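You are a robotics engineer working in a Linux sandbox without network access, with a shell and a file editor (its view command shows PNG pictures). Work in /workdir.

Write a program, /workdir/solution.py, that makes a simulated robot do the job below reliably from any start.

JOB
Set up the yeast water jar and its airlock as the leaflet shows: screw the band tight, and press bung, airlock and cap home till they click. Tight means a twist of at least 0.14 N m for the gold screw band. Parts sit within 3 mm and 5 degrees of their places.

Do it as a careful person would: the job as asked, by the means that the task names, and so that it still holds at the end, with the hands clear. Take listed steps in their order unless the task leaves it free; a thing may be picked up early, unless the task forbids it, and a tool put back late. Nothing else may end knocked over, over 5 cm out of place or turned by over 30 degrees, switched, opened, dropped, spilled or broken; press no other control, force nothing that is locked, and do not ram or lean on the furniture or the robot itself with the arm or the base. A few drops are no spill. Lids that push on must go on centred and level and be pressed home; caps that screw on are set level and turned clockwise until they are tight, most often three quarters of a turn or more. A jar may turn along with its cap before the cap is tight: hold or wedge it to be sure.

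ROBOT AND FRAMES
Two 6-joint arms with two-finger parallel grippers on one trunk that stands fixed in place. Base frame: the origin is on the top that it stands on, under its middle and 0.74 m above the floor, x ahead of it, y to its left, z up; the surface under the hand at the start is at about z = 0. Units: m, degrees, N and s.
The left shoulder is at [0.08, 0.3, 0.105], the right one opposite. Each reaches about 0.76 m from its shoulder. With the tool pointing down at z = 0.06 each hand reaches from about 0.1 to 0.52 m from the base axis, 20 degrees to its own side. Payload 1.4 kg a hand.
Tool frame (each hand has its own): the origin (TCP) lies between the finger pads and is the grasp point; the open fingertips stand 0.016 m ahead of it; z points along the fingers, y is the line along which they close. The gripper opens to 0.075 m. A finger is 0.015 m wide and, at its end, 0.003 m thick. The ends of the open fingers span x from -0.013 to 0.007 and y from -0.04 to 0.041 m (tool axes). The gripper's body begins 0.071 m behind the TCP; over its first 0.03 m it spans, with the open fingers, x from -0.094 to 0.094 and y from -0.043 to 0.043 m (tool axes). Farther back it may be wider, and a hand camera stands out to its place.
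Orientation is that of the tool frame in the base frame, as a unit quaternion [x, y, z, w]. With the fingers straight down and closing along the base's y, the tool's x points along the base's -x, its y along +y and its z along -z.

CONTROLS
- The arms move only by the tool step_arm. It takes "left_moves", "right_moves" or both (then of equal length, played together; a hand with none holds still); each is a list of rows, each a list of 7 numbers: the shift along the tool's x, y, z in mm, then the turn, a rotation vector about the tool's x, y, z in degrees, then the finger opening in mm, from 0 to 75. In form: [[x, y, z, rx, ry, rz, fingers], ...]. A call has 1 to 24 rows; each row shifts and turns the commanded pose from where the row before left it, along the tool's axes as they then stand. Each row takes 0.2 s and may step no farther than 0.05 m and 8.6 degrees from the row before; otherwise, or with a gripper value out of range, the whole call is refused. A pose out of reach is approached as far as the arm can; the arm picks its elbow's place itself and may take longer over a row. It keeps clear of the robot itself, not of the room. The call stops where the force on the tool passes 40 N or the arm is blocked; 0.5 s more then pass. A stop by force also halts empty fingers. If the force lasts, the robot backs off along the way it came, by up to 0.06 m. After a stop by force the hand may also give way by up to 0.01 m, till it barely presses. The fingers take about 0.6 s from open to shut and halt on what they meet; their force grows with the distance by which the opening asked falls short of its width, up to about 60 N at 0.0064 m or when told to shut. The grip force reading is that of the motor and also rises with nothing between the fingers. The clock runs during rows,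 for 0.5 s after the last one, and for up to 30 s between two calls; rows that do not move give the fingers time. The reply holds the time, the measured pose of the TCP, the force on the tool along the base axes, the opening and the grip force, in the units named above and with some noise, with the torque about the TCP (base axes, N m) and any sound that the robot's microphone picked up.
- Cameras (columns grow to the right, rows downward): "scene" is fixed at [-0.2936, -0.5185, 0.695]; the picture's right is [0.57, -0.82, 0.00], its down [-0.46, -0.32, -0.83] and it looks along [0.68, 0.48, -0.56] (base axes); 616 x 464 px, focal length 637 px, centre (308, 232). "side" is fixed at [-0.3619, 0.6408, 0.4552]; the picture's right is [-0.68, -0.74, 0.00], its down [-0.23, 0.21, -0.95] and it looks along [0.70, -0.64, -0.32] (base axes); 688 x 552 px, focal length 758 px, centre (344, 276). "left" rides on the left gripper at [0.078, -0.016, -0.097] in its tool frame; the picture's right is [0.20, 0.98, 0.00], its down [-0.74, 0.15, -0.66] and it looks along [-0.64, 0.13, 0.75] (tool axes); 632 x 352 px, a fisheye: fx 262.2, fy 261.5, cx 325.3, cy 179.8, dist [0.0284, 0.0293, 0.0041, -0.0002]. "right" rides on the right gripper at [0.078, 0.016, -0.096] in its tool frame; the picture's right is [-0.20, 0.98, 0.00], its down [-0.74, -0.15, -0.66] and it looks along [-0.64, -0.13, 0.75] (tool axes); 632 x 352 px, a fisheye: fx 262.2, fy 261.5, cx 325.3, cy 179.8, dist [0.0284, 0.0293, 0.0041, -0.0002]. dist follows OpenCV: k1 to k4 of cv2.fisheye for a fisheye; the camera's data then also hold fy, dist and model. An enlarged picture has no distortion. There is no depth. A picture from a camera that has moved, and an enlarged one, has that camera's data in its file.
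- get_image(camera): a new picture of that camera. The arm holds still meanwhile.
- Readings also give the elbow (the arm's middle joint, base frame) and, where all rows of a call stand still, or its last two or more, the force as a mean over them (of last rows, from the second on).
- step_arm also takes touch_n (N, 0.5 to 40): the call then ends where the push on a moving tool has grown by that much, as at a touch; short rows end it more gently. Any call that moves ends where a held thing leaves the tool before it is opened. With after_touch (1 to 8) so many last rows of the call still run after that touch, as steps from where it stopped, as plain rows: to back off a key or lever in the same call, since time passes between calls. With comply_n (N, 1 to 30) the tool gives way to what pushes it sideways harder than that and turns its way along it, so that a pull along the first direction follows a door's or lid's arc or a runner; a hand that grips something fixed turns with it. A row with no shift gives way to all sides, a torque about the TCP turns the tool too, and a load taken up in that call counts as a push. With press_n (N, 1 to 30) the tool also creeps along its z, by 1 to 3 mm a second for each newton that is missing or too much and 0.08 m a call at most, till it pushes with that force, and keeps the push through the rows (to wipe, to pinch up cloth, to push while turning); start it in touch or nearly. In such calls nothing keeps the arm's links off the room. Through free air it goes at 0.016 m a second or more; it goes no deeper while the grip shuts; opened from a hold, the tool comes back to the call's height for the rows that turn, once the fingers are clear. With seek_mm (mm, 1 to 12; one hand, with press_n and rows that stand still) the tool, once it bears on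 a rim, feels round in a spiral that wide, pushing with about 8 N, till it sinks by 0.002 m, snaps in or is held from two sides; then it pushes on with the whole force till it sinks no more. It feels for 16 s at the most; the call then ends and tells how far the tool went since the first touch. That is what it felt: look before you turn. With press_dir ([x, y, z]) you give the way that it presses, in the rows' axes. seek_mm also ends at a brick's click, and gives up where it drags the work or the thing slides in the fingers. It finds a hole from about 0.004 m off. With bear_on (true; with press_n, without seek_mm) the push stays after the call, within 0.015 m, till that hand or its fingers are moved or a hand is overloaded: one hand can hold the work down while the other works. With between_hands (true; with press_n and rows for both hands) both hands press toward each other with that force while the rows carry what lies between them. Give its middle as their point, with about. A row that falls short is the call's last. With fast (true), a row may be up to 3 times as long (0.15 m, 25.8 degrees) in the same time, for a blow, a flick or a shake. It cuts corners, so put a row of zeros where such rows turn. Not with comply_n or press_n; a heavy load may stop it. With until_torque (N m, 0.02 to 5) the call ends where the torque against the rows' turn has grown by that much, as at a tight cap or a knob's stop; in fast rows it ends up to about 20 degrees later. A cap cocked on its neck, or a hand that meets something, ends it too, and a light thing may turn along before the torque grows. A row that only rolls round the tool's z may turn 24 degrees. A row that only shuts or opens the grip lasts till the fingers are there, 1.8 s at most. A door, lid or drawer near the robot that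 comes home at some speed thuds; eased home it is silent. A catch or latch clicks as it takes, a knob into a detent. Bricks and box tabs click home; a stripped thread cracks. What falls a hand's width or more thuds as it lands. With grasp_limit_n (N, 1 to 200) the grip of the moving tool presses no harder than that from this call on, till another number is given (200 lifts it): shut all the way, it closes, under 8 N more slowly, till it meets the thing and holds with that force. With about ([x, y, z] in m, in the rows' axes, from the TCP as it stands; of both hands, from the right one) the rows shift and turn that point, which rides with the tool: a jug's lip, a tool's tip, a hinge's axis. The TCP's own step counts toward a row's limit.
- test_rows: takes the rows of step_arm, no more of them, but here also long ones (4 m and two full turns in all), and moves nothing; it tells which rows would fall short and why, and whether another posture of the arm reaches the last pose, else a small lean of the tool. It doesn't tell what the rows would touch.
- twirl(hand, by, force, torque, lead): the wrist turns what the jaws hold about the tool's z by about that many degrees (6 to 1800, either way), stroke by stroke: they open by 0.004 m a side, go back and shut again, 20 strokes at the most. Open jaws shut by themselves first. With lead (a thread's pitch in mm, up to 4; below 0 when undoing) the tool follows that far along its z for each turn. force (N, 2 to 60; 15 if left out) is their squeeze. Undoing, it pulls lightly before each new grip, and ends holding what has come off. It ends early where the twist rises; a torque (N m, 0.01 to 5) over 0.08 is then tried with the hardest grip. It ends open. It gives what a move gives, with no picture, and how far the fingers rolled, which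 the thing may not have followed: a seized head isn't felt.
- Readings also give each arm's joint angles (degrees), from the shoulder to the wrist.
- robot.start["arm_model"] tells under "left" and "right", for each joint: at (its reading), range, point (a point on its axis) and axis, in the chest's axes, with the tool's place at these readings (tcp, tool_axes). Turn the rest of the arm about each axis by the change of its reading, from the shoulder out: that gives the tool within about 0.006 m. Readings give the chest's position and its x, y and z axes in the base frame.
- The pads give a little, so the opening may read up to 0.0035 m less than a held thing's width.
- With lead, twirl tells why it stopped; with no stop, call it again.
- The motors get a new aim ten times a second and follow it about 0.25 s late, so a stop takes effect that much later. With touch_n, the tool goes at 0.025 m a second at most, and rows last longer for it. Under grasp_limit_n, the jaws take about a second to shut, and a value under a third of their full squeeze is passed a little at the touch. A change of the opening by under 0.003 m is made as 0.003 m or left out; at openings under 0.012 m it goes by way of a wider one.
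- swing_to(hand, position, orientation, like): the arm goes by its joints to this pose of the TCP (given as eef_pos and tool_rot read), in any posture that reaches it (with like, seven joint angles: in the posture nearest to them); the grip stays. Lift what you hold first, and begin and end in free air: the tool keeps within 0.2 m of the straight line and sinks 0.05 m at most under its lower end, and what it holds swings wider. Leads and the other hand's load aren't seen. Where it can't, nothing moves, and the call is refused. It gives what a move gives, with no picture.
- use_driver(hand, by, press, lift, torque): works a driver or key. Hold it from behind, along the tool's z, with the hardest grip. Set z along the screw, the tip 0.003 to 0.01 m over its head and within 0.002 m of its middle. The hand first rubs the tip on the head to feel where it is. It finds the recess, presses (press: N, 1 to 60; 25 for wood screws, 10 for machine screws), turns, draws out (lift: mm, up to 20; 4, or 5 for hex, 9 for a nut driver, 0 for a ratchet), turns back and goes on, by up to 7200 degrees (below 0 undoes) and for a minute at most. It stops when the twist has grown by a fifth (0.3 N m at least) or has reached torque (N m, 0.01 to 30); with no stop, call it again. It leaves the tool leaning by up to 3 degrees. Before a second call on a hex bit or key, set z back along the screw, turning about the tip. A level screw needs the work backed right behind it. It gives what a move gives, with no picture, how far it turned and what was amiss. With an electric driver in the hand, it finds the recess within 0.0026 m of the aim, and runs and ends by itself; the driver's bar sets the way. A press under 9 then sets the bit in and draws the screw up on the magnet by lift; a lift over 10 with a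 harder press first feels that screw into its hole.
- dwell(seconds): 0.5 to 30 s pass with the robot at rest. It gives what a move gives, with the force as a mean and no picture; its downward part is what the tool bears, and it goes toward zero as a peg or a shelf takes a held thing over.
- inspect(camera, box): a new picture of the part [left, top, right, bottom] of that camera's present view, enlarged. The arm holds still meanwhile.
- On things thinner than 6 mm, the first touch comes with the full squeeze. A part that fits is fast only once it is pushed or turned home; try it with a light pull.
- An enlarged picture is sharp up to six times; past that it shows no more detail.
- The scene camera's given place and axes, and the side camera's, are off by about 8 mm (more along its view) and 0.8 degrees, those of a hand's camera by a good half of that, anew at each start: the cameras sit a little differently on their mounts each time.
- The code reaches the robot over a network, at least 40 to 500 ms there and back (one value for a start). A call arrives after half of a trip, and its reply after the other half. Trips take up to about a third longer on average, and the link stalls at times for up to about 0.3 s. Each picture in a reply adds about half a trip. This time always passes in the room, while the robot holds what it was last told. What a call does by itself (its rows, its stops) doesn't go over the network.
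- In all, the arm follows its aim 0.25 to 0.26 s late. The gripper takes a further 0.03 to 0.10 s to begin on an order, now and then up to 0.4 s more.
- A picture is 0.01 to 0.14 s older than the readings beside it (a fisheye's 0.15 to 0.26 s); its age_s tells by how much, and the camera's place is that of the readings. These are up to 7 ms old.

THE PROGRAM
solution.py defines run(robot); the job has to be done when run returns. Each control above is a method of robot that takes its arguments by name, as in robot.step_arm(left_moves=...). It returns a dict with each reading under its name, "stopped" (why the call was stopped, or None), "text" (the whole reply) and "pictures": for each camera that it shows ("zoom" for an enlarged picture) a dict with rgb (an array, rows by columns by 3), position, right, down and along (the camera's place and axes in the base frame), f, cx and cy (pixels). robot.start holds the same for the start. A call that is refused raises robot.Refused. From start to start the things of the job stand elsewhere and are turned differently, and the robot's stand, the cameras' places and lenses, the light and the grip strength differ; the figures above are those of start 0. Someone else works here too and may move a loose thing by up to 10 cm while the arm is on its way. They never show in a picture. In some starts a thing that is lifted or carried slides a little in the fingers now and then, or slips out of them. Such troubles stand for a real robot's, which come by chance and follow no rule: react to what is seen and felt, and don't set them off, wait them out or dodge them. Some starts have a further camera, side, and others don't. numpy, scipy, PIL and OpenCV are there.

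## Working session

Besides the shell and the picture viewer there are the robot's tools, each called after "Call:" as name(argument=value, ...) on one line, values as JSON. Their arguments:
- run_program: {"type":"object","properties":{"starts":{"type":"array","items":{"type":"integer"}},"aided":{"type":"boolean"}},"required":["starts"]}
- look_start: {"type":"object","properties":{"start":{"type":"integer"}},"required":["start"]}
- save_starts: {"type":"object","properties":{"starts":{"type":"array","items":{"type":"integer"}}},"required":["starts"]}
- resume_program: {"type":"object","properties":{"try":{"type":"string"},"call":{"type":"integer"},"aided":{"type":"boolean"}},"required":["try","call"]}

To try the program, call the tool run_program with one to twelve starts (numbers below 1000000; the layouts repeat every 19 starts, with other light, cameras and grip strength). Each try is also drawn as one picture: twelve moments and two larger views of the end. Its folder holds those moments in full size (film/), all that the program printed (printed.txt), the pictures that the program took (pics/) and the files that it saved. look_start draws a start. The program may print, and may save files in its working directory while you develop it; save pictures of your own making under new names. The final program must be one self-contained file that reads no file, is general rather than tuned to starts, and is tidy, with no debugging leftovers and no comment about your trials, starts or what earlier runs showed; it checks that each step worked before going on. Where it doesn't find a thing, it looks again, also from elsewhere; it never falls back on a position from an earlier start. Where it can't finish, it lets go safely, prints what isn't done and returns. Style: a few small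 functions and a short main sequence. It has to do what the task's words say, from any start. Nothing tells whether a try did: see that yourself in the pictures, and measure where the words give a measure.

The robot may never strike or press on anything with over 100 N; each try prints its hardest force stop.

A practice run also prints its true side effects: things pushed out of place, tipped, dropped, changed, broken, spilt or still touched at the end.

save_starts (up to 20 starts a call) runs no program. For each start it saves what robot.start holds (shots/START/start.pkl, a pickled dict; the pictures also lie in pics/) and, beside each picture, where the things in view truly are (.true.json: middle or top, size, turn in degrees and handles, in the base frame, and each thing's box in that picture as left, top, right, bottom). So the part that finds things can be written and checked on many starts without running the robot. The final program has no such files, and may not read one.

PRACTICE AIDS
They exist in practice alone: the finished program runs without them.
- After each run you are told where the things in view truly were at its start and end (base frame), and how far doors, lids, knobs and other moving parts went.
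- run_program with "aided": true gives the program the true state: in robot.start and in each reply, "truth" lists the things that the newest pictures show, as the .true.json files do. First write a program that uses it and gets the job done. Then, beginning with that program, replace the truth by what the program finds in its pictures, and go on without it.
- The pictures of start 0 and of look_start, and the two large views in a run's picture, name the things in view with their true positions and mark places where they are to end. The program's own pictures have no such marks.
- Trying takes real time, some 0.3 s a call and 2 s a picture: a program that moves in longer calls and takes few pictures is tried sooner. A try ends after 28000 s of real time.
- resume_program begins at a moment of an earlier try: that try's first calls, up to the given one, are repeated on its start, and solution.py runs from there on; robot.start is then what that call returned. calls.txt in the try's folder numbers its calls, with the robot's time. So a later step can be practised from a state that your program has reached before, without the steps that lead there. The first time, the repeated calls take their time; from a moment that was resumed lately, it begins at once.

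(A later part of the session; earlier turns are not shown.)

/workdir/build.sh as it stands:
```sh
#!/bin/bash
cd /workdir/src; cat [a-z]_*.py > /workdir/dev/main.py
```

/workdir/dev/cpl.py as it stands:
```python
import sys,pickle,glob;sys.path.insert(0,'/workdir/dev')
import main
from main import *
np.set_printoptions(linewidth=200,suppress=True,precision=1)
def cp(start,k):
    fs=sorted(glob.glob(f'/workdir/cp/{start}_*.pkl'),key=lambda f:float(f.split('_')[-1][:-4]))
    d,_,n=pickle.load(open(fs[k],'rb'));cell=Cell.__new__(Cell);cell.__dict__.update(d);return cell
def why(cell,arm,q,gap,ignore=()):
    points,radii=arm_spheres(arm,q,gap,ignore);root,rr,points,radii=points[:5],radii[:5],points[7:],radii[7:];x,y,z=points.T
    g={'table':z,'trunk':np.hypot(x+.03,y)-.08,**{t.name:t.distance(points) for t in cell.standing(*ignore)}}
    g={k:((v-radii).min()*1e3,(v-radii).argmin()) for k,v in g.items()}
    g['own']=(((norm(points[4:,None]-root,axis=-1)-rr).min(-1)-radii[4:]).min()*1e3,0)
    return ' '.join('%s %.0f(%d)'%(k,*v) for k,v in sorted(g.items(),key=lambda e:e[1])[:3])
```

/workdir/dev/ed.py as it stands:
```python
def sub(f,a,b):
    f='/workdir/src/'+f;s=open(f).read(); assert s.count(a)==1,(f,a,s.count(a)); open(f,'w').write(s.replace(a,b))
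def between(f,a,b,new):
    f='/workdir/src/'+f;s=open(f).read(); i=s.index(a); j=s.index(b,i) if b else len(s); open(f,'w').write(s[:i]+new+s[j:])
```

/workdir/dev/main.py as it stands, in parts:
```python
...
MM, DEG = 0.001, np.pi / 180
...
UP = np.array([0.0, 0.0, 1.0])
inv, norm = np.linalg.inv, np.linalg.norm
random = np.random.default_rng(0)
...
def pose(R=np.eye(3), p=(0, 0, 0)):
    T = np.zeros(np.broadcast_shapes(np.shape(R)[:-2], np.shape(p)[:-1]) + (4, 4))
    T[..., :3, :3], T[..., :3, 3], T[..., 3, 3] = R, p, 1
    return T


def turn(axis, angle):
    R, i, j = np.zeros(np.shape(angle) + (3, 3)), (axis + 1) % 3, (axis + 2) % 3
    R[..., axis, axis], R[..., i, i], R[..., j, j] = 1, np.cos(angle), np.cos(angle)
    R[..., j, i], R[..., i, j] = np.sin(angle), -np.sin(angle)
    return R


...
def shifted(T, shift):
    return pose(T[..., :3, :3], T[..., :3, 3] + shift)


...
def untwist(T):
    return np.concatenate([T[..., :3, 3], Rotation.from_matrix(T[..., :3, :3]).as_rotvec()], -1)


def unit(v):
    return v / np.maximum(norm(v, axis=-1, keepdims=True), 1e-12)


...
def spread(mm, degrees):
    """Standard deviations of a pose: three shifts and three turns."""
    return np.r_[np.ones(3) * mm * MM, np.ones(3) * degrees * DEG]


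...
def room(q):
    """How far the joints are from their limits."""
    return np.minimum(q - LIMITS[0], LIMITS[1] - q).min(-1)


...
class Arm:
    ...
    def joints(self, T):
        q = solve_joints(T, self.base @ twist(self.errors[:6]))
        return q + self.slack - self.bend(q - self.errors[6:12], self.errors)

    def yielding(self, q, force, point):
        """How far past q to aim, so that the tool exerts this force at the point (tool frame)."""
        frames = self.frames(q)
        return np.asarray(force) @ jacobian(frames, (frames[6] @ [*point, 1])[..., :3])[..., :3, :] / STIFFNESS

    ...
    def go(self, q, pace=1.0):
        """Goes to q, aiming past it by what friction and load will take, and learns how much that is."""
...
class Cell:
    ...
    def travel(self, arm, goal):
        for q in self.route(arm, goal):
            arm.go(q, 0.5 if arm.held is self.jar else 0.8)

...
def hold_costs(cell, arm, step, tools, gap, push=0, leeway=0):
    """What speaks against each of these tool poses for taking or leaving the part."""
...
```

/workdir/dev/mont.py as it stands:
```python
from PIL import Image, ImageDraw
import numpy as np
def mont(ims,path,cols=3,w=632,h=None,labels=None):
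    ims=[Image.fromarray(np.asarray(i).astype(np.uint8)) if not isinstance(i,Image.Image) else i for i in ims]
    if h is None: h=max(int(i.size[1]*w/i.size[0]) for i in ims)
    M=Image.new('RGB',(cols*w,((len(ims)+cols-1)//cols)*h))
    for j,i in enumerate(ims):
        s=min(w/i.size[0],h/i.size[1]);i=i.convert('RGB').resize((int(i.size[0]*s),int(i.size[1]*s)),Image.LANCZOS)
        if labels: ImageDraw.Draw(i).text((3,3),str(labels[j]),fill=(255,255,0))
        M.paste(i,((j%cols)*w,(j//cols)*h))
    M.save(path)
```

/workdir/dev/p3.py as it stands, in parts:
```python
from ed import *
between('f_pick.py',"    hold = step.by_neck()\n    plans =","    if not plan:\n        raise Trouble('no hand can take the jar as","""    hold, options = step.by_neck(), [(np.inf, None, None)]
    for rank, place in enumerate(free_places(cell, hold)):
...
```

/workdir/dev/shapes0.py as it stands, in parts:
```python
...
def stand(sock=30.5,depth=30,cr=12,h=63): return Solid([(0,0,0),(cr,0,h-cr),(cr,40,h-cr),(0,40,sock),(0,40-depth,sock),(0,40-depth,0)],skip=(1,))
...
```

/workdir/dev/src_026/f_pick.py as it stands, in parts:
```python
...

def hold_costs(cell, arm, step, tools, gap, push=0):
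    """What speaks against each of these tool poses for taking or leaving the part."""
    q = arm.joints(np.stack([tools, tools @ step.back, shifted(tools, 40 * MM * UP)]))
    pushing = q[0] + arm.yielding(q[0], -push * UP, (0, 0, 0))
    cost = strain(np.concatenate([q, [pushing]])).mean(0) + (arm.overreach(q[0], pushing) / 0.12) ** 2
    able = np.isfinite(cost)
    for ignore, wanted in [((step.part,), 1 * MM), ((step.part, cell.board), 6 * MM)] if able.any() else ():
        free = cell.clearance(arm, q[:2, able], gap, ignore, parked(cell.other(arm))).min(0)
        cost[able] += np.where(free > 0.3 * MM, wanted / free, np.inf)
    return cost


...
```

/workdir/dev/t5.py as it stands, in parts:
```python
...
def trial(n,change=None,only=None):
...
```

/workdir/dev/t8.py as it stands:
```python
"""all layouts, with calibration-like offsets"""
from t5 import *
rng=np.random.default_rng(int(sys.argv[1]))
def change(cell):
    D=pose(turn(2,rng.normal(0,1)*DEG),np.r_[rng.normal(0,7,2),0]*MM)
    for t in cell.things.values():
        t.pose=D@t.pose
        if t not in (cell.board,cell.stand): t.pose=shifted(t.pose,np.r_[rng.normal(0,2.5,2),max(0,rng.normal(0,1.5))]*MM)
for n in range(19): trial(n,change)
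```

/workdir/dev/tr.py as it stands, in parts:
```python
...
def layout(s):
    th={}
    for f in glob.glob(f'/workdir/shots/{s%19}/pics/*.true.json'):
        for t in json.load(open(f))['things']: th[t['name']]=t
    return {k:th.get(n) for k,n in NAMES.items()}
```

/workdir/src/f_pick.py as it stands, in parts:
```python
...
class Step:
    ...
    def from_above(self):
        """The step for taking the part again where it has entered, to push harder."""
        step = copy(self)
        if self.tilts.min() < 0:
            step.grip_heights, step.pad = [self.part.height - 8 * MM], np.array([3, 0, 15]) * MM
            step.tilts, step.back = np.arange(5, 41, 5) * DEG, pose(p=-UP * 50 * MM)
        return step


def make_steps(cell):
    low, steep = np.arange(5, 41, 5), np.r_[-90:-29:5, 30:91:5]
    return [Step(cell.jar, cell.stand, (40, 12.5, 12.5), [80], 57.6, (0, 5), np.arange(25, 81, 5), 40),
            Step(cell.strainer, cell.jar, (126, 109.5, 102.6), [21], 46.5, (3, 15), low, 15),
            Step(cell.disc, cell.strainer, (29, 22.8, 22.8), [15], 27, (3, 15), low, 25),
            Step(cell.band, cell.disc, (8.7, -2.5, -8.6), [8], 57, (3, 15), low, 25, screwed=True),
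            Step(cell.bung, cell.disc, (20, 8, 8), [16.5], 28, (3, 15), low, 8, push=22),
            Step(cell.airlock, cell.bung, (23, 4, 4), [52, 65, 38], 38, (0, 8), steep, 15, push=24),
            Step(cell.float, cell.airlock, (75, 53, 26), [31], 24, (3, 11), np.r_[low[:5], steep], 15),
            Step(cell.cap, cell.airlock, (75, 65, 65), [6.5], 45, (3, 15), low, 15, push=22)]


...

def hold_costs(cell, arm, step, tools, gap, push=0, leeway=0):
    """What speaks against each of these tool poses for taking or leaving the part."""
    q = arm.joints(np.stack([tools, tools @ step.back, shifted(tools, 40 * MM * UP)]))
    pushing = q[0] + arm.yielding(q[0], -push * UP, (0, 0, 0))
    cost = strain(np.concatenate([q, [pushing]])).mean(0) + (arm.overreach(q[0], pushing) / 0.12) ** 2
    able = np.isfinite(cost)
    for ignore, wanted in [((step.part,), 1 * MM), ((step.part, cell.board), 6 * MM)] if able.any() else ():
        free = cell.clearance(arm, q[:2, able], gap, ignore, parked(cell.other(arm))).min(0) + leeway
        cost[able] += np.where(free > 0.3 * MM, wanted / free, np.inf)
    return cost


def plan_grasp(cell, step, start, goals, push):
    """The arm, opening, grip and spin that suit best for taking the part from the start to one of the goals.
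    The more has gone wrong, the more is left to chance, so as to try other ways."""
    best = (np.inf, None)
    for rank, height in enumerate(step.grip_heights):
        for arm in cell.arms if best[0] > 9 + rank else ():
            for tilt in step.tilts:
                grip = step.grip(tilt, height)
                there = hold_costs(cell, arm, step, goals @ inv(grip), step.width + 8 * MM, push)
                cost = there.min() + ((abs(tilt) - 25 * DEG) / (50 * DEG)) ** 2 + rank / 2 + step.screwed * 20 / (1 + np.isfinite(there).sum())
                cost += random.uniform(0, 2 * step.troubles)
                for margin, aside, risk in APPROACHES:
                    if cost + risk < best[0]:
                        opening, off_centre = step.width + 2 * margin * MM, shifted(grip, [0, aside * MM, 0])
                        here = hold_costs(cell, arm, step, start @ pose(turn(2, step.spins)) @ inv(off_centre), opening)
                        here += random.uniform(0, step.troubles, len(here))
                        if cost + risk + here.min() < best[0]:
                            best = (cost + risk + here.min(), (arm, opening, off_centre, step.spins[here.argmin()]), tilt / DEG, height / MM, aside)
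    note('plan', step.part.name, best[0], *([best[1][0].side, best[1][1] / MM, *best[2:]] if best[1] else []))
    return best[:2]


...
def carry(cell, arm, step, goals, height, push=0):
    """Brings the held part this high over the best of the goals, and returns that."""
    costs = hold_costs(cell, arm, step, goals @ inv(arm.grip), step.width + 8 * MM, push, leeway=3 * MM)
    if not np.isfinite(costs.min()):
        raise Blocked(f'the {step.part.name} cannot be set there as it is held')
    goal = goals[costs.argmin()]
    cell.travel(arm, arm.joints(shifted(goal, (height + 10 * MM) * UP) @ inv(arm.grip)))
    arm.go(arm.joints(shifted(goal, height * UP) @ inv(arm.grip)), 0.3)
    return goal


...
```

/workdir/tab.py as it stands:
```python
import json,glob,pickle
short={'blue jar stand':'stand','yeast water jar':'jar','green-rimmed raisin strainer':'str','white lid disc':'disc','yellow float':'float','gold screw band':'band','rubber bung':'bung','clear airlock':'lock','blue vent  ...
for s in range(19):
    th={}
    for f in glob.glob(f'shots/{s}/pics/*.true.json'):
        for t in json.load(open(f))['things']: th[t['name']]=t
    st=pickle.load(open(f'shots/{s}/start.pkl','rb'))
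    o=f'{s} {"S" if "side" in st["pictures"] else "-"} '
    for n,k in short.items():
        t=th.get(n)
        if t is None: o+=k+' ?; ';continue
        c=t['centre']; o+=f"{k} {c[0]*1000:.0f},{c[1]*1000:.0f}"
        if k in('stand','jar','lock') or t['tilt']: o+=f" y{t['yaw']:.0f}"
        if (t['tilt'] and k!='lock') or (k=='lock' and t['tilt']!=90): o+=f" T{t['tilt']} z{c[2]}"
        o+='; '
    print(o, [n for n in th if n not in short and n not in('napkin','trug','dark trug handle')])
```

Call:
resume_program(try="034_start189", call=380, aided=true)

```text
start 189: the program ran to its end; ended at 1041 s after 157 calls; force stops 0; side effects: none; picture: runs/039_start189/film.png
truly, at the start (base frame, m): blue jar stand middle [0.284, 0.014, 0.032], turned -135.0 degrees; yeast water jar middle [0.433, 0.05, 0.075], turned -109.0 degrees; green-rimmed raisin strainer middle [0.162, 0.205, 0.027], turned 35.0 degrees; white lid disc middle [0.26, 0.28, 0.022], turned -90.0 degrees; yellow float middle [0.129, 0.014, 0.012], turned 95.0 degrees; gold screw band middle [0.383, 0.282, 0.022], turned -90.0 degrees; rubber bung middle [0.221, -0.114, 0.024], turned 2.0 degrees; clear airlock middle [0.435, -0.28, 0.031], turned -117.0 degrees; blue vent cap middle [0.301, -0.244, 0.018], turned -23.0 degrees; airlock rest middle [0.36, -0.145, 0.023], turned -90.0 degrees; airlock leaflet middle [0.595, -0.22, 0.133], turned -90.0 degrees; airlock board middle [0.32, 0.02, 0.006], turned -90.0 degrees; napkin middle [0.498, -0.616, 0.026], its own corners [[0.425, -0.544, 0.001], [0.481, -0.668, 0.001], [0.45, -0.709, 0.01], [0.64, -0.55, 0.003]], 23% lying open; dark trug handle middle [0.375, 0.64, 0.008], turned -90.0 degrees; trug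 middle [0.542, 0.63, 0.065], turned -89.0 degrees
truly, at the end (base frame, m): blue jar stand middle [0.284, 0.012, 0.032], turned -135.0 degrees; yeast water jar middle [0.284, 0.012, 0.087], turned -47.0 degrees; green-rimmed raisin strainer middle [0.162, 0.205, 0.027], turned 35.0 degrees; white lid disc middle [0.26, 0.28, 0.022], turned -90.0 degrees; yellow float middle [0.129, 0.014, 0.012], turned 95.0 degrees; gold screw band middle [0.383, 0.282, 0.022], turned -90.0 degrees; rubber bung middle [0.221, -0.114, 0.024], turned 2.0 degrees; clear airlock middle [0.433, -0.279, 0.031], turned 153.0 degrees; blue vent cap middle [0.301, -0.244, 0.018], turned -23.0 degrees; dark trug handle middle [0.375, 0.64, 0.008], turned -90.0 degrees; napkin middle [0.498, -0.616, 0.026], its own corners [[0.425, -0.544, 0.001], [0.481, -0.668, 0.001], [0.45, -0.709, 0.01], [0.64, -0.55, 0.003]], 23% lying open; trug middle [0.542, 0.63, 0.065], turned -89.0 degrees; airlock rest middle [0.36, -0.145, 0.023], turned -90.0 degrees
True
```

```bash
cd /workdir; grep -c . runs/039_start189/log.txt; grep -E "^(jar|liquid|plan|gripped|pregrasp|TROUBLE|   truth jar)" runs/039_start189/log.txt | cut -c1-160 | head -50; for d in runs/03[0-4]_*; do t=$(grep -v "^Done\|^Not done" $d/printed.txt | cut -c1-70 | sort | uniq -c | tr '\n' ';'); [ -n "$t" ] && echo "$(basename $d) $t => $(tail -1 $d/printed.txt | cut -c1-40)"; done; ls -d runs/03[0-4]_* | wc -l
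```

```text
73
liquid [249.68  11.38  89.18] 0.58
liquid [249.14  14.96  88.91] 0.56
liquid [248.38  15.28  89.22] 0.52
liquid [249.16  13.07  89.18] 0.5
jar 0.4 [231.03  16.28  89.64] 90.5
jar 0.34 [260.16  13.06  90.41] 89.33
   truth jar [231.  15.  89.] 90 believed [231.03  16.28  89.64] 90.5
plan jar 5.39 left 62.8 80.0 117.0 0
plan jar 2.6 left 73.6 25.0 80.0 0
plan jar 5.51 left 62.8 70.0 117.0 0
plan jar 2.39 left 73.6 25.0 80.0 0
plan jar 6.77 left 62.8 70.0 117.0 0
plan jar 2.62 left 73.6 35.0 80.0 0
plan jar 6.45 left 62.8 80.0 117.0 0
plan jar 4.3 left 73.6 55.0 80.0 0
plan jar 6.24 left 62.8 80.0 117.0 0
plan jar 3.81 left 73.6 60.0 80.0 0
plan jar 6.47 left 62.8 70.0 117.0 0
plan jar 2.57 left 73.6 40.0 80.0 0
pregrasp 0.57 [-1.64 -0.74 -1.35  0.46 -0.15  1.1 ] [-60.35 -55.73 155.95  27.92  17.91 108.84] 0.94
gripped 46.3 [-0.38 -1.27  0.44  0.65  0.14 -0.16]
liquid [400.46 117.8   56.39] 0.59
liquid [401.83 117.4   57.01] 0.54
liquid [401.55 117.23  56.36] 0.49
liquid [401.06 116.96  57.86] 0.5
jar 0.39 [401.99 115.17  39.8 ] 179.92
jar 0.52 [401.61 115.95  74.96] 0.38
   truth jar [400. 115.  75.] 0 believed [401.61 115.95  75.05] 0.38
plan jar 2.23 right 73.6 30.0 80.0 0
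pregrasp 0.54 [0.71 0.67 0.41 0.82 0.13 0.65] [50.04 33.06 51.14 64.86 -1.6  -2.78] 1.0
gripped 57.8 [ 0.64  0.07  0.89 -0.39  0.65  0.16]
   truth jar [284.  12.  87.] 0 believed [285.53  15.01  87.32] 0.86
031_start57       1 down 30.5 0.026 11.9 [  6.81  -0.62 123.77  46.59  -0.     0.  ] [ 0.4;      1 lift 24.8 0.026 11.7 [  6.83  -3.32 117.57  55.49   0.08  -0.1 ] [-0.3;      1 open 33.0 0.075 0.0 [  6.93  -0.66 123.71  46.17   0.08  -0.1 ] [-0.8 ;      1 relax 20.6 0.026 11.9 [  6.89  -1.   124.4   46.2    0.1   -0.1 ] [-0.;      1 relax 21.7 0.026 12.0 [  6.89  -1.01 124.39  46.21   0.1   -0.1 ] [-0.;      1 relax 25.9 0.026 12.1 [  6.8   -3.31 117.6   55.82   0.    -0.1 ] [ 0.;      1 relax 31.6 0.026 12.3 [  6.82  -0.66 123.71  46.17  -0.01  -0.1 ] [ 0.;      1 row 22.7 0.026 12.0 [  6.89  -1.01 124.39  46.21   0.1   -0.1 ] [-0.3 ;      1 row 28.6 0.026 11.5 [  6.91  -3.33 117.65  55.79   0.09  -0.1 ] [ 0.1 ;      1 shut 19.5 0.026 11.8 [  6.79  -0.99 124.4   46.19   0.01  -0.1 ] [0.5 ;      1 {'name': 'white lid disc', 'centre': [0.31, 0.33, 0.022], 'size': [0.0; => open 33.0 0.075 0.0 [  6.93  -0.66 123.7
032_start152       5 disc: no hand can take the disc as it lies;      1 strainer: the strainer is not where it was; => Done.
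032_start156       1 disc: the disc is not where it was; => Done.
032_start160       1 bung: the disc is not where it was;      3 bung: the left arm cannot reach that far;      4 bung: the left arm has no free way; => Not done: bung, airlock, float, cap
034_start176       1 disc: the left arm stopped: stopped in row 6 (left hand): the held thi; => Done.
034_start177       1 cap: the cap is not where it was; => Done.
034_start178       7 jar: no hand can take the jar as it lies;      1 jar: the left arm stopped: stopped in row 1 (left hand): the held thin; => Not done: jar, strainer, disc, band, bun
034_start189       7 jar: no hand can take the jar as it lies;      1 jar: the jar does not go into the stand; => Not done: jar, strainer, disc, band, bun
034_start204       1 cap: the cap is not where it was; => Done.
38
```

```bash
cd /workdir/dev; (OMP_NUM_THREADS=1 timeout 550 python3 t8.py 11 > /tmp/t8a.txt 2>&1 &  OMP_NUM_THREADS=1 timeout 550 python3 t8.py 12 > /tmp/t8b.txt 2>&1; wait); cut -c1-170 /tmp/t8a.txt; grep -c FAIL /tmp/t8a.txt /tmp/t8b.txt; wc -l /tmp/t8b.txt
```

```text
0: ov68|air 7 l70 o54 h52 a0|ov142|air 3 l40 o54 h67 a0|ov101|cap 4 l40 |ov101|  14 416
1: ov66|air 13 l-55 o44 h65 a-2|ov103|air 3 l40 o54 h67 a0|ov101|cap 4 l35 |ov84|  21 439
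2: ov93|air 7 r75 o54 h52 a0|ov165|air 3 l40 o54 h67 a0|ov112|cap 5 l40 |ov112|  13 407
3: str 9 r40 |ov65|air 7 r-55 o54 h52 a0|ov107|air 3 l40 o54 h67 a0|ov101|cap 4 r35 |ov87|  21 417
4: ov74|air 7 r75 o54 h52 a0|ov142|air 3 l40 o54 h67 a0|ov106|cap 4 r40 |ov102|  13 416
5: ov70|air inf|air 7 r75 o54 h52 a0|air inf|air 8 r90 o44 h52 a2|air 7 r75 o54 h52 a0|ov159|air 3 l40 o54 h67 a0|ov103|cap 4 r40 |ov110|  26 438
6: ov88|air 7 l-50 o54 h52 a0|ov112|air 3 l40 o54 h67 a0|ov107|cap inf|cap 4 l40 |cap 2 r20 |cap 4 l40 |ov107|  14 453
7: ov91|air 7 r75 o54 h52 a0|ov144|air 3 l40 o54 h67 a0|ov104|cap 4 r40 |ov108|  15 408
8: ov63|air 7 l80 o54 h52 a0|ov150|air 3 l40 o54 h67 a0|ov98|cap 4 l40 |ov96|  15 443
9: ov60|air 7 r80 o54 h52 a0|ov155|air 3 l40 o54 h67 a0|ov95|cap 5 l35 |ov79|  16 425
10: ov75|air 8 l-60 o54 h52 a0|ov112|air 3 l40 o54 h67 a0|ov106|cap 4 l40 |ov107|  14 419
11: ov71|air 7 r-55 o54 h52 a0|ov109|air 3 r40 o54 h67 a0|ov103|cap 4 r40 |ov103|  16 405
12: ov91|air 8 r-60 o54 h52 a0|ov114|air 3 l40 o54 h67 a0|ov109|cap 5 r40 |ov108|  14 416
13: ov66|air 7 l-55 o54 h52 a0|ov99|cap 4 l40 |ov99|  16 398
14: ov69|air 10 r90 o54 h52 a0|ov137|air 3 r40 o54 h67 a0|ov102|cap 4 r40 |ov102|  20 412
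15: ov73|air 7 r-55 o54 h52 a0|ov112|air 3 l40 o54 h67 a0|ov103|cap 4 r40 |ov106|  15 404
16: ov110|air 6 r60 o54 h52 a0|ov158|air 4 l40 o54 h67 a0|ov113|cap 5 l40 |cap: the cap cannot be set there as it is held
cap 7 l40 |cap: the cap cannot be set there as it is held
cap 9 l40 |cap: the cap cannot be set there as it is held
cap 8 l40 |cap: the cap cannot be set there as it is held
cap 13 l40 |cap: the cap cannot be set there as it is held
cap 11 l40 |cap: the cap cannot be set there as it is held
cap 17 l40 |cap: the cap cannot be set there as it is held
cap 14 l40 |cap: the cap cannot be set there as it is held
FAIL cap
  13 663
17: ov61|air 6 r50 o54 h52 a0|ov159|air 3 l40 o54 h67 a0|ov96|cap 4 l40 |ov95|  19 429
/tmp/t8a.txt:1
/tmp/t8b.txt:0
20 /tmp/t8b.txt
```

```bash
cd /workdir/dev; cat > t9.py <<'E'
from t5 import *
from cpl import why
rng=np.random.default_rng(11)
def change(cell):
    D=pose(turn(2,rng.normal(0,1)*DEG),np.r_[rng.normal(0,7,2),0]*MM)
    for t in cell.things.values():
        t.pose=D@t.pose
        if t not in (cell.board,cell.stand): t.pose=shifted(t.pose,np.r_[rng.normal(0,2.5,2),max(0,rng.normal(0,1.5))]*MM)
for n in range(16):
    rng.normal(0,1);rng.normal(0,7,2)
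    for _ in range(9): rng.normal(0,2.5,2);rng.normal(0,1.5)
_carry=main.carry
def carry(cell,arm,step,goals,height,push=0):
    if step.part is cell.cap and push:
        print('\nbase',step.base.pose[:3,3])
        for name,grip in [('nominal',step.grip(40*DEG,step.grip_heights[0])),('actual',arm.grip)]:
            tools=goals@inv(grip);q=arm.joints(np.stack([tools,tools@step.back,shifted(tools,.04*UP)]))
            pushing=q[0]+arm.yielding(q[0],-push*UP,(0,0,0));r=room(np.concatenate([q,[pushing]]))/DEG;k=r.min(0).argmax()
            print(name,untwist(inv(step.grip(40*DEG,step.grip_heights[0]))@grip)/spread(1,1),r[:,k],q[:,k]/DEG,pushing[k]/DEG,hold_costs(cell,arm,step,tools,step.width+.008,push,.003).min())
    return _carry(cell,arm,step,goals,height,push)
main.carry=carry
trial(16,change,'cap')
E
python3 t9.py 2>&1 | head -40; cat t4.py | head -60; python3 /workdir/tab.py | cut -c1-200 | head -24
```

```text
16: cap 5 l40 |
base [0.5 0.1 0.2]
nominal [-0.  0.  0.  0. -0.  0.] [25.9 17.   8.1 10.7] [[-31.4  22.2  54.5  62.1  -0.7  -0.8]
 [-31.5  19.3  48.6  71.   -0.8  -0.9]
 [-31.4  33.2  25.8  79.9  -0.7  -0.8]] [-31.4  29.3  60.   77.3  -0.6  -0.8] 3.0671128307326563
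actual [ 0.1 -0.  -0.3 -0.1 -0.4  0. ] [ 23.5  13.9 -70.3   8.8] [[-29.   23.8  51.8  64.5   8.4  10.4]
 [-27.9  21.6  44.6  74.1   9.1  11.3]
 [-29.   39.8 -57.2 158.3   8.4  10.4]] [-29.   30.9  57.1  79.2   6.7  10.4] inf
cap: the cap cannot be set there as it is held
cap 6 l40 |
base [0.5 0.1 0.2]
nominal [-0.  0.  0.  0. -0.  0.] [25.9 17.   8.1 10.7] [[-31.1  22.2  54.5  62.1  -0.7  -0.8]
 [-31.2  19.3  48.6  71.   -0.8  -0.8]
 [-31.1  33.2  25.8  79.9  -0.7  -0.8]] [-31.1  29.3  60.   77.3  -0.6  -0.8] 3.067074684806289
actual [ 0.2 -0.1 -0.4 -0.5 -0.5 -0.1] [ 24.1  14.8 -70.    9.3] [[-32.5  23.4  52.4  63.9  -5.9  -6.3]
 [-33.3  21.   45.6  73.2  -6.4  -6.9]
 [-32.5  39.7 -57.2 158.   -5.9  -6.3]] [-32.5  30.5  57.8  78.7  -4.7  -6.3] inf
cap: the cap cannot be set there as it is held
cap 6 l40 |
base [0.5 0.1 0.2]
nominal [-0.  0.  0.  0. -0.  0.] [25.9 17.   8.1 10.7] [[-31.1  22.2  54.5  62.1  -0.7  -0.7]
 [-31.2  19.3  48.6  71.   -0.8  -0.8]
 [-31.1  33.2  25.8  79.9  -0.7  -0.7]] [-31.1  29.3  60.   77.3  -0.6  -0.7] 3.0670795991806514
actual [ 0.2 -0.1 -0.4 -0.4 -0.5 -0.1] [ 24.   14.6 -70.1   9.2] [[-32.5  23.5  52.2  64.   -5.8  -6.3]
 [-33.3  21.1  45.4  73.4  -6.3  -6.9]
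 [-32.5  39.7 -57.2 158.1  -5.8  -6.3]] [-32.5  30.5  57.6  78.8  -4.7  -6.3] inf
cap: the cap cannot be set there as it is held
cap 6 l40 |
base [0.5 0.1 0.2]
nominal [-0.  0.  0.  0. -0.  0.] [25.9 17.   8.1 10.7] [[-31.1  22.2  54.5  62.1  -0.7  -0.7]
 [-31.2  19.3  48.6  71.   -0.8  -0.7]
 [-31.1  33.2  25.8  79.9  -0.7  -0.7]] [-31.1  29.3  60.   77.3  -0.6  -0.7] 3.067090894896026
actual [ 0.1 -0.1 -0.4 -0.5 -0.6 -0.2] [ 23.9  14.5 -70.1   9.1] [[-32.6  23.6  52.1  64.1  -5.9  -6.3]
 [-33.4  21.2  45.1  73.5  -6.4  -6.9]
 [-32.6  39.7 -57.2 158.1  -5.9  -6.3]] [-32.6  30.6  57.5  78.9  -4.7  -6.3] inf
cap: the cap cannot be set there as it is held
cap 7 l40 |
base [0.5 0.1 0.2]
nominal [-0.  0.  0.  0. -0.  0.] [25.9 17.   8.1 10.7] [[-31.4  22.2  54.5  62.1  -0.7  -0.8]
 [-31.5  19.3  48.6  71.   -0.7  -0.9]
import sys,time;sys.path.insert(0,'/workdir/dev');sys.path.insert(0,'/workdir')
import main
from main import *
from fake import *
import tr
def truth(cell,L,names):
    for n in names:
        t=L[n];th=cell.things[n];R=turn(2,t['yaw']*DEG+(np.pi/2 if n=='board' else 0))@turn(1,-t['tilt']*DEG)
        th.pose=pose(R,np.array(t['centre'])-R@th.middle)
def note(*a):
    if a[0]=='plan': print('%s %.1f%s %d %d|'%(a[1][:4],a[2],a[3][0],a[4]-0,a[5]+.5*np.sign(a[5])),end=' ')
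main.note=note
if __name__=='__main__':
  for n in range(19):
    cell=Cell(Fake(n));L=tr.layout(n);rise(cell);t=time.time();truth(cell,L,L);cell.surveyed=True;print(n,end=': ')
    for step in make_steps(cell):
        try: plan_grasp(cell,step)
        except Trouble as e: print('FAIL',step.part.name,end='| ')
        step.part.pose=step.over_base(step.seat)
    print(round(time.time()-t,1))Traceback (most recent call last):
  File "/workdir/tab.py", line 7, in <module>
    st=pickle.load(open(f'shots/{s}/start.pkl','rb'))
                   ~~~~^^^^^^^^^^^^^^^^^^^^^^^^^^^^^
FileNotFoundError: [Errno 2] No such file or directory: 'shots/0/start.pkl'
```

```bash
cd /workdir/dev; cat > t10.py <<'E'
from t5 import *
for n in range(19):
    L=tr.layout(n);s=np.array(L['stand']['centre']);b=np.array(L['board']['centre'])
    print(n,(s[:2]*1e3).round(),'board',(b[:2]*1e3).round(),'rel',((s-b)[:2]*1e3).round(),'reach',round(1e3*min(norm(s[:2]-[.06,y]) for y in (.3,-.3))),'jar',((np.array(L['jar']['centre'])-b)[:2]*1e3).round())
E
python3 t10.py; cat fake.py; grep -n "plan cap\|plan float\|plan airlock" ../runs/03[2-4]_start{168,187,149,206}/log.txt 2>/dev/null
```

```text
0 [335.  37.] board [370.  70.] rel [-35. -33.] reach 381 jar [ 74. 118.]
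1 [357. 101.] board [370.  70.] rel [-13.  31.] reach 358 jar [120. 109.]
2 [437.  35.] board [370.  70.] rel [ 67. -35.] reach 461 jar [ 97. 318.]
3 [300.  20.] board [320.  20.] rel [-20.   0.] reach 369 jar [ 99. 330.]
4 [329.   2.] board [320.  20.] rel [  9. -18.] reach 401 jar [  4. 177.]
5 [356.  41.] board [370.  70.] rel [-14. -29.] reach 393 jar [125.  18.]
6 [418.  78.] board [370.  70.] rel [48.  8.] reach 421 jar [120. 169.]
7 [364.  12.] board [370. -30.] rel [-6. 42.] reach 419 jar [132. 157.]
8 [382. 215.] board [370. 170.] rel [12. 45.] reach 333 jar [ 65. 176.]
9 [300. 120.] board [320. 120.] rel [-20.   0.] reach 300 jar [101. -17.]
10 [435.  81.] board [370.  70.] rel [65. 11.] reach 434 jar [ 65. 311.]
11 [376. -76.] board [370. -30.] rel [  6. -46.] reach 387 jar [ 27. 313.]
12 [390.  19.] board [320.  20.] rel [70. -1.] reach 433 jar [ 62. 234.]
13 [337.  36.] board [370.  70.] rel [-33. -34.] reach 383 jar [136. 269.]
14 [377. -63.] board [370. -30.] rel [  7. -33.] reach 396 jar [ 76. 112.]
15 [342.  13.] board [370.  20.] rel [-28.  -7.] reach 402 jar [107.  74.]
16 [460.  67.] board [370.  70.] rel [90. -3.] reach 463 jar [ 31. 184.]
17 [350. 170.] board [370. 170.] rel [-20.   0.] reach 318 jar [101. 300.]
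18 [284.  14.] board [320.  20.] rel [-36.  -6.] reach 363 jar [113.  30.]
"""a robot without pictures, with crude joint friction, to shake out plain bugs"""
import pickle,numpy as np,main
from main import *
FR=FRICTION.copy()*0.9
class Fake:
    class Refused(Exception): pass
    def __init__(s,n):
        s.start=pickle.load(open(f'/workdir/shots/{n%19}/start.pkl','rb'));s.r=dict(s.start);s.a={k:Arm(s,k) for k in ('left','right')};s.T={k:chain(a.q,a.base)[6] for k,a in s.a.items()};s.t=0
        s.q={k:a.q.copy() for k,a in s.a.items()};s.calls=0
    def rep(s):
        s.calls+=1
        for k,a in s.a.items():
            q=s.q[k];s.r[k+'_joint angles']=np.insert(q*a.mirror/DEG+[0,0,0,0,90,0],2,0);s.r[k+'_eef_pos']=chain(q,a.base)[6][:3,3]
        return dict(s.r,stopped=None,text='',time_s=s.t)
    def follow(s,sd,short=False):
        aim=solve_joints(s.T[sd],s.a[sd].base);f=KICK if short else FR
        s.q[sd]=np.clip(s.q[sd],aim-f,aim+f)
    def step_arm(s,left_moves=(),right_moves=(),**k):
        for sd,m in (('left',left_moves),('right',right_moves)):
            assert len(m)<=24
            for i,r in enumerate(m):
                assert norm(r[:3])<=50 and norm(r[3:6])<=8.6 and 0<=r[6]<=75,r
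                s.T[sd]=s.T[sd]@twist(np.array(r[:6])*spread(1,1));s.t+=.2;s.r[sd+'_finger_gap']=r[6]/1e3
                s.follow(sd,i<len(m)-1)
        s.t+=.7;return s.rep()
    def swing_to(s,hand,position,orientation,like):
        s.T[hand]=pose(Rotation.from_quat(orientation).as_matrix(),position);s.follow(hand);s.t+=1;return s.rep()
../runs/032_start168/log.txt:233:plan airlock 6.75 right 54.0 60.0 52.0 0
../runs/032_start168/log.txt:279:plan airlock 3.15 left 54.0 40.0 67.0 0
../runs/032_start168/log.txt:307:plan float 5.8 left 40.0 90.0 31.0 0
../runs/032_start168/log.txt:360:plan cap 4.14 left 61.0 40.0 6.5 0
../runs/033_start187/log.txt:229:plan airlock 6.89 right 54.0 65.0 52.0 0
../runs/033_start187/log.txt:279:plan airlock 3.2 left 54.0 40.0 67.0 0
../runs/033_start187/log.txt:306:plan float 5.89 left 40.0 90.0 31.0 0
../runs/033_start187/log.txt:353:plan cap 4.38 left 61.0 40.0 6.5 0
```

```bash
cd /workdir/dev; cat > p4.py <<'E'
from ed import *
sub('f_pick.py','''def hold_costs(cell, arm, step, tools, gap, push=0, leeway=0):
    """What speaks against each of these tool poses for taking or leaving the part."""
    q = arm.joints(np.stack([tools, tools @ step.back, shifted(tools, 40 * MM * UP)]))
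''','''def hold_costs(cell, arm, step, tools, gap, push=0):
    """What speaks against each of these tool poses for taking or leaving the part; less is asked once it is held."""
    headroom, leeway = (20 * MM, 3 * MM) if arm.held else (35 * MM, 0)
    q = arm.joints(np.stack([tools, tools @ step.back, shifted(tools, headroom * UP)]))
''')
sub('f_pick.py',"step.width + 8 * MM, push, leeway=3 * MM)","step.width + 8 * MM, push)")
sub('f_pick.py',"""    cell.travel(arm, arm.joints(shifted(goal, (height + 10 * MM) * UP) @ inv(arm.grip)))
    arm.go(arm.joints(shifted(goal, height * UP) @ inv(arm.grip)), 0.3)
""","""    way = arm.joints(shifted(goal, (height + np.array([[10], [5], [0], [-4], [-8]]) * MM) * UP) @ inv(arm.grip))
    highest = (room(way) > DEG).argmax()
    cell.travel(arm, way[highest])
    arm.go(way[max(highest, 2)], 0.3)
""")
sub('f_pick.py',"[6.5], 45, (3, 15), low, 15, push=22)","[6.5], 45, (3, 15), [*low, 45], 15, push=22)")
sub('f_pick.py',"np.arange(5, 41, 5) * DEG, pose(p=-UP * 50 * MM)","np.arange(5, 46, 5) * DEG, pose(p=-UP * 50 * MM)")
E
python3 p4.py; ../build.sh; cat > t11.py <<'E'
from t5 import *
for n in (16,2):
  for d in map(float,sys.argv[1:]):
    def change(cell):
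        v=unit((cell.stand.pose[:3,3]-[.06,.3,0])*[1,1,0]);cell.stand.pose=shifted(cell.stand.pose,v*d*MM);print('+%d'%d,end=' ')
    trial(n,change)
E
(OMP_NUM_THREADS=1 python3 t11.py 0 10 30 > /tmp/a.txt 2>&1 &  OMP_NUM_THREADS=1 python3 t11.py 5 20 40 > /tmp/b.txt 2>&1; wait); cut -c1-200 /tmp/a.txt /tmp/b.txt
```

```text
16: +0 ov94|air 6 r60 o54 h52 a0|ov159|air 3 l45 o54 h67 a0|ov127|cap 4 l40 |ov111|  14 414
16: +10 ov95|air 6 r60 o54 h52 a0|ov158|air 3 l45 o54 h67 a0|ov128|cap 4 l45 |ov128|  12 407
16: +30 bun 8 l35 |ov112|air 6 r60 o54 h52 a0|ov165|air 3 l45 o54 h67 a0|ov131|cap 5 l45 |ov131|  14 409
2: +0 ov92|air 7 r70 o54 h52 a0|ov161|air 3 l45 o54 h67 a0|ov126|cap 5 l40 |ov111|  15 411
2: +10 ov93|air 8 r75 o54 h52 a0|ov168|air 3 l45 o54 h67 a0|ov127|cap 5 l40 |ov112|  14 403
2: +30 ov110|air 8 r80 o54 h52 a0|ov170|air 3 l45 o54 h67 a0|ov131|cap 5 l45 |ov130|  15 404
16: +5 ov95|air 6 r60 o54 h52 a0|ov158|air 3 l45 o54 h67 a0|ov127|cap 4 l40 |ov112|  13 415
16: +20 bun 8 l35 |ov111|air 6 r60 o54 h52 a0|ov166|air 3 l45 o54 h67 a0|ov130|cap 5 l45 |ov129|  13 410
16: +40 bun 8 l35 |ov114|air 6 r60 o54 h52 a0|ov164|air 4 l45 o54 h67 a0|ov132|cap 5 l45 |ov132|  13 410
2: +5 ov92|air 8 r75 o54 h52 a0|ov150|air 3 l45 o54 h67 a0|ov127|cap 5 l40 |ov112|  14 408
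2: +20 ov109|air 8 r75 o54 h52 a0|ov165|air 3 l45 o54 h67 a0|ov129|cap 5 l45 |ov129|  15 405
2: +40 ov111|air 8 r80 o54 h52 a0|ov167|air 4 l45 o54 h67 a0|ov132|cap 5 l45 |ov132|  15 402
```

```bash
cd /workdir; for d in runs/034_* runs/033_start18[78]; do awk -v d=$(basename $d) '/^plan/{p=$2" "$6} /^press/{l=$2; ov=$(NF-1); s=$NF} /^check/{if(l!=""){printf "%s:%s(ov%d,%s) ",p,l,ov,s}; l=""} END{print " "d}' $d/log.txt; done
```

```text
bung 30.0:18.5(ov73,True) airlock 75.0:14.0(ov94,False) airlock 40.0:20.0(ov93,True) cap 40.0:14.0(ov59,True)  034_start173
bung 25.0:15.5(ov51,True) airlock 55.0:15.5(ov95,False) airlock 40.0:26.0(ov102,True) cap 35.0:15.5(ov55,True)  034_start174
bung 25.0:18.5(ov62,True) airlock 75.0:14.0(ov91,False) airlock 40.0:26.0(ov101,True) cap 35.0:12.5(ov50,True)  034_start175
bung 25.0:17.0(ov57,True) airlock 90.0:14.0(ov94,False) airlock 40.0:21.5(ov88,True) cap 40.0:14.0(ov66,True)  034_start176
bung 25.0:17.0(ov57,True) airlock -45.0:21.5(ov96,True) cap 35.0:15.5(ov58,True)  034_start177
 034_start178
 034_start189
bung 25.0:15.5(ov50,True) airlock -60.0:20.0(ov87,False) airlock 35.0:15.5(ov55,True) cap 35.0:14.0(ov54,True)  034_start191
bung 25.0:17.0(ov54,True) airlock 55.0:15.5(ov96,False) airlock 40.0:23.0(ov96,True) cap 35.0:14.0(ov56,True)  034_start193
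bung 25.0:15.5(ov55,True) airlock 75.0:15.5(ov97,False) airlock 40.0:21.5(ov91,True) cap 40.0:15.5(ov73,True)  034_start195
bung 25.0:17.0(ov60,True) airlock -55.0:18.5(ov99,False) airlock 40.0:20.0(ov89,True) cap 40.0:14.0(ov69,True)  034_start202
bung 25.0:17.0(ov55,True) airlock 90.0:15.5(ov95,False) airlock 35.0:21.5(ov74,True) cap 35.0:14.0(ov53,True)  034_start204
bung 30.0:17.0(ov71,True) airlock 65.0:12.5(ov92,False) airlock 40.0:20.0(ov94,True) cap 40.0:14.0(ov68,True)  033_start187
bung 25.0:15.5(ov51,True) airlock 75.0:12.5(ov97,False) airlock 40.0:18.5(ov76,True) cap 40.0:14.0(ov61,True)  033_start188
```

```bash
cd /workdir/dev; cat > p5.py <<'E'
from ed import *
sub('f_pick.py',"np.arange(5, 46, 5) * DEG, pose(p=-UP * 50 * MM)","np.arange(5, 41, 5) * DEG, pose(p=-UP * 50 * MM)")
sub('f_pick.py',"[*low, 45], 15, push=22)","[*low, 44], 15, push=22)")
E
python3 p5.py; ../build.sh; (OMP_NUM_THREADS=1 python3 t11.py 0 10 30 > /tmp/a.txt 2>&1 &  OMP_NUM_THREADS=1 python3 t11.py 15 20  > /tmp/b.txt 2>&1; wait); cut -c1-200 /tmp/a.txt /tmp/b.txt | uniq | head -50
```

```text
16: +0 ov94|air 6 r60 o54 h52 a0|ov159|air 3 l40 o54 h67 a0|ov112|cap 4 l40 |ov111|  12 416
16: +10 ov95|air 6 r60 o54 h52 a0|ov158|air 3 l40 o54 h67 a0|ov113|cap 4 l44 |ov125|  13 417
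16: +30 bun 8 l35 |ov112|air 6 r60 o54 h52 a0|ov165|air inf|airlock: no hand can take the airlock on the jar
air inf|airlock: no hand can take the airlock on the jar
FAIL airlock
cap 5 l44 |ov127|  12 386
2: +0 ov92|air 7 r70 o54 h52 a0|ov161|air 3 l40 o54 h67 a0|ov111|cap 5 l40 |ov111|  14 404
2: +10 ov93|air 8 r75 o54 h52 a0|ov167|air 3 l40 o54 h67 a0|ov113|cap 5 l44 |ov125|  14 408
2: +30 ov110|air 8 r80 o54 h52 a0|ov173|air inf|airlock: no hand can take the airlock on the jar
air inf|airlock: no hand can take the airlock on the jar
FAIL airlock
cap 5 l44 |ov127|  14 383
16: +15 ov96|air 6 r60 o54 h52 a0|ov166|air 4 l40 o54 h67 a0|ov113|cap 4 l44 |ov125|  11 414
16: +20 bun 8 l35 |ov111|air 6 r60 o54 h52 a0|ov165|air 4 l40 o54 h67 a0|ov114|cap 4 l44 |ov126|  13 416
2: +15 ov94|air 8 r75 o54 h52 a0|ov166|air 4 l40 o54 h67 a0|ov113|cap 5 l44 |ov125|  14 415
2: +20 ov109|air 8 r75 o54 h52 a0|ov165|air 4 l40 o54 h67 a0|ov114|cap 5 l44 |ov126|  16 407
```

```bash
cd /workdir/dev; cat > p6.py <<'E'
from ed import *
sub('f_pick.py',"step.grip_heights, step.pad = [self.part.height - 8 * MM], np.array([3, 0, 15]) * MM","step.grip_heights, step.pad = self.part.height - np.array([8, 22]) * MM, np.array([3, 0, 15]) * MM")
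E
python3 p6.py; ../build.sh; python3 t11.py 30 2>&1 | cut -c1-200 | uniq | head; for s in 176 189; do grep -n "CHECKPOINT" ../runs/033_start$s/log.txt | tail -1; grep -A400 "CHECKPOINT airlock" ../runs/033_start$s/log.txt | cut -c1-170 | head -24; tail -8 ../runs/033_start$s/calls.txt | tr '\n' ';'; ls ../cp | grep "^${s}_" | tr '\n' ' '; echo; done
```

```text
16: +30 bun 8 l35 |ov112|air 6 r60 o54 h52 a0|ov165|air 4 l40 o54 h53 a0|ov118|cap 5 l44 |ov127|  11 412
2: +30 ov110|air 8 r80 o54 h52 a0|ov173|air 4 l40 o54 h53 a0|ov118|cap 5 l44 |ov127|  14 400
212:CHECKPOINT airlock call 575 t 774.0
CHECKPOINT airlock call 575 t 774.0
plan airlock 13.42 right 44.0 90.0 38.0 2
plan airlock 6.37 right 54.0 70.0 52.0 0
plan airlock 6.49 right 54.0 100.0 52.0 0
pregrasp 0.49 [-0.22  1.63 -1.47  0.29 -0.05  0.17] [ 50.01  -3.36 116.32  43.64  15.12 -38.55]
  -> show25
sunk [-0.23  0.44  1.21 -0.54  0.64  0.05] [ 0.15  0.39 -1.24]
gripped 36.8 [-0.22  0.46  1.23 -0.54  0.64  0.05]
TROUBLE airlock the right arm stopped: stopped in row 10 (right hand): the held thing left the tool; the commanded pose is now the measured one
  File "/workdir/dev/main.py", line 1194, in carry
    cell.travel(arm, arm.joints(shifted(goal, (height + 10 * MM) * UP) @ inv(arm.grip)))
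    ~~~~~~~~~~~^^^^^^^^^^^^^^^^^^^^^^^^^^^^^^^^^^^^^^^^^^^^^^^^^^^^^^^^^^^^^^^^^^^^^^^^^
  File "/workdir/dev/main.py", line 715, in travel
    arm.go(q, 0.5 if arm.held is self.jar else 0.8)
    ~~~~~~^^^^^^^^^^^^^^^^^^^^^^^^^^^^^^^^^^^^^^^^^
  File "/workdir/dev/main.py", line 245, in go
    self.play([start] + self.glide(start, q + self.load(q) + ahead, pace))
    ~~~~~~~~~^^^^^^^^^^^^^^^^^^^^^^^^^^^^^^^^^^^^^^^^^^^^^^^^^^^^^^^^^^^^^
  File "/workdir/dev/main.py", line 233, in play
    raise Trouble(f'the {self.side} arm stopped: {stop}')

cpu 135 t 817.8
592 805.1 s step_arm;593 808.2 s step_arm;594 809.0 s swing_to;595 809.7 s step_arm;596 810.5 s step_arm;597 811.6 s step_arm;598 813.8 s step_arm;599 817.8 s step_arm;176_1098.90.pkl 176_224.70.pkl 176_300.40.pkl 176_366.90.pkl 176_469.90.pkl 176_731.00.pkl 176_814.80.pkl 176_959.20.pkl 
217:CHECKPOINT airlock call 558 t 895.8
CHECKPOINT airlock call 558 t 895.8
plan airlock 7.45 right 54.0 90.0 52.0 0
pregrasp 0.51 [-1.39  1.93  3.36 -0.24 -0.81 -0.06] [ 11.63  27.27  76.05  73.97   3.39 -51.41]
  -> show26
sunk [ 0.16  0.55 -0.47 -0.28  0.38  0.04] [-0.6   0.12  0.42]
gripped 37.4 [ 0.42  1.01  1.59 -0.54  0.59  0.03]
TROUBLE airlock the right arm stopped: stopped in row 1 (right hand): the held thing left the tool; the commanded pose is now the measured one
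  File "/workdir/dev/main.py", line 1194, in carry
    cell.travel(arm, arm.joints(shifted(goal, (height + 10 * MM) * UP) @ inv(arm.grip)))
    ~~~~~~~~~~~^^^^^^^^^^^^^^^^^^^^^^^^^^^^^^^^^^^^^^^^^^^^^^^^^^^^^^^^^^^^^^^^^^^^^^^^^
  File "/workdir/dev/main.py", line 715, in travel
    arm.go(q, 0.5 if arm.held is self.jar else 0.8)
    ~~~~~~^^^^^^^^^^^^^^^^^^^^^^^^^^^^^^^^^^^^^^^^^
  File "/workdir/dev/main.py", line 245, in go
    self.play([start] + self.glide(start, q + self.load(q) + ahead, pace))
    ~~~~~~~~~^^^^^^^^^^^^^^^^^^^^^^^^^^^^^^^^^^^^^^^^^^^^^^^^^^^^^^^^^^^^^
  File "/workdir/dev/main.py", line 233, in play
    raise Trouble(f'the {self.side} arm stopped: {stop}')

cpu 133 t 938.7
575 925.6 s step_arm;576 926.8 s step_arm;577 927.9 s swing_to;578 928.8 s step_arm;579 929.9 s step_arm;580 931.4 s step_arm;581 933.9 s step_arm;582 938.7 s step_arm;189_306.40.pkl 
```

```bash
cd /workdir/dev; python3 - <<'E'
from mont import mont
from PIL import Image
ims=[Image.open(f'/workdir/runs/033_start{s}/film.png').crop((0,600,640,1000)) for s in (176,189)]
mont(ims,'/tmp/a.jpg',cols=2,w=800,h=500)
E
```

```text
(no output)
```

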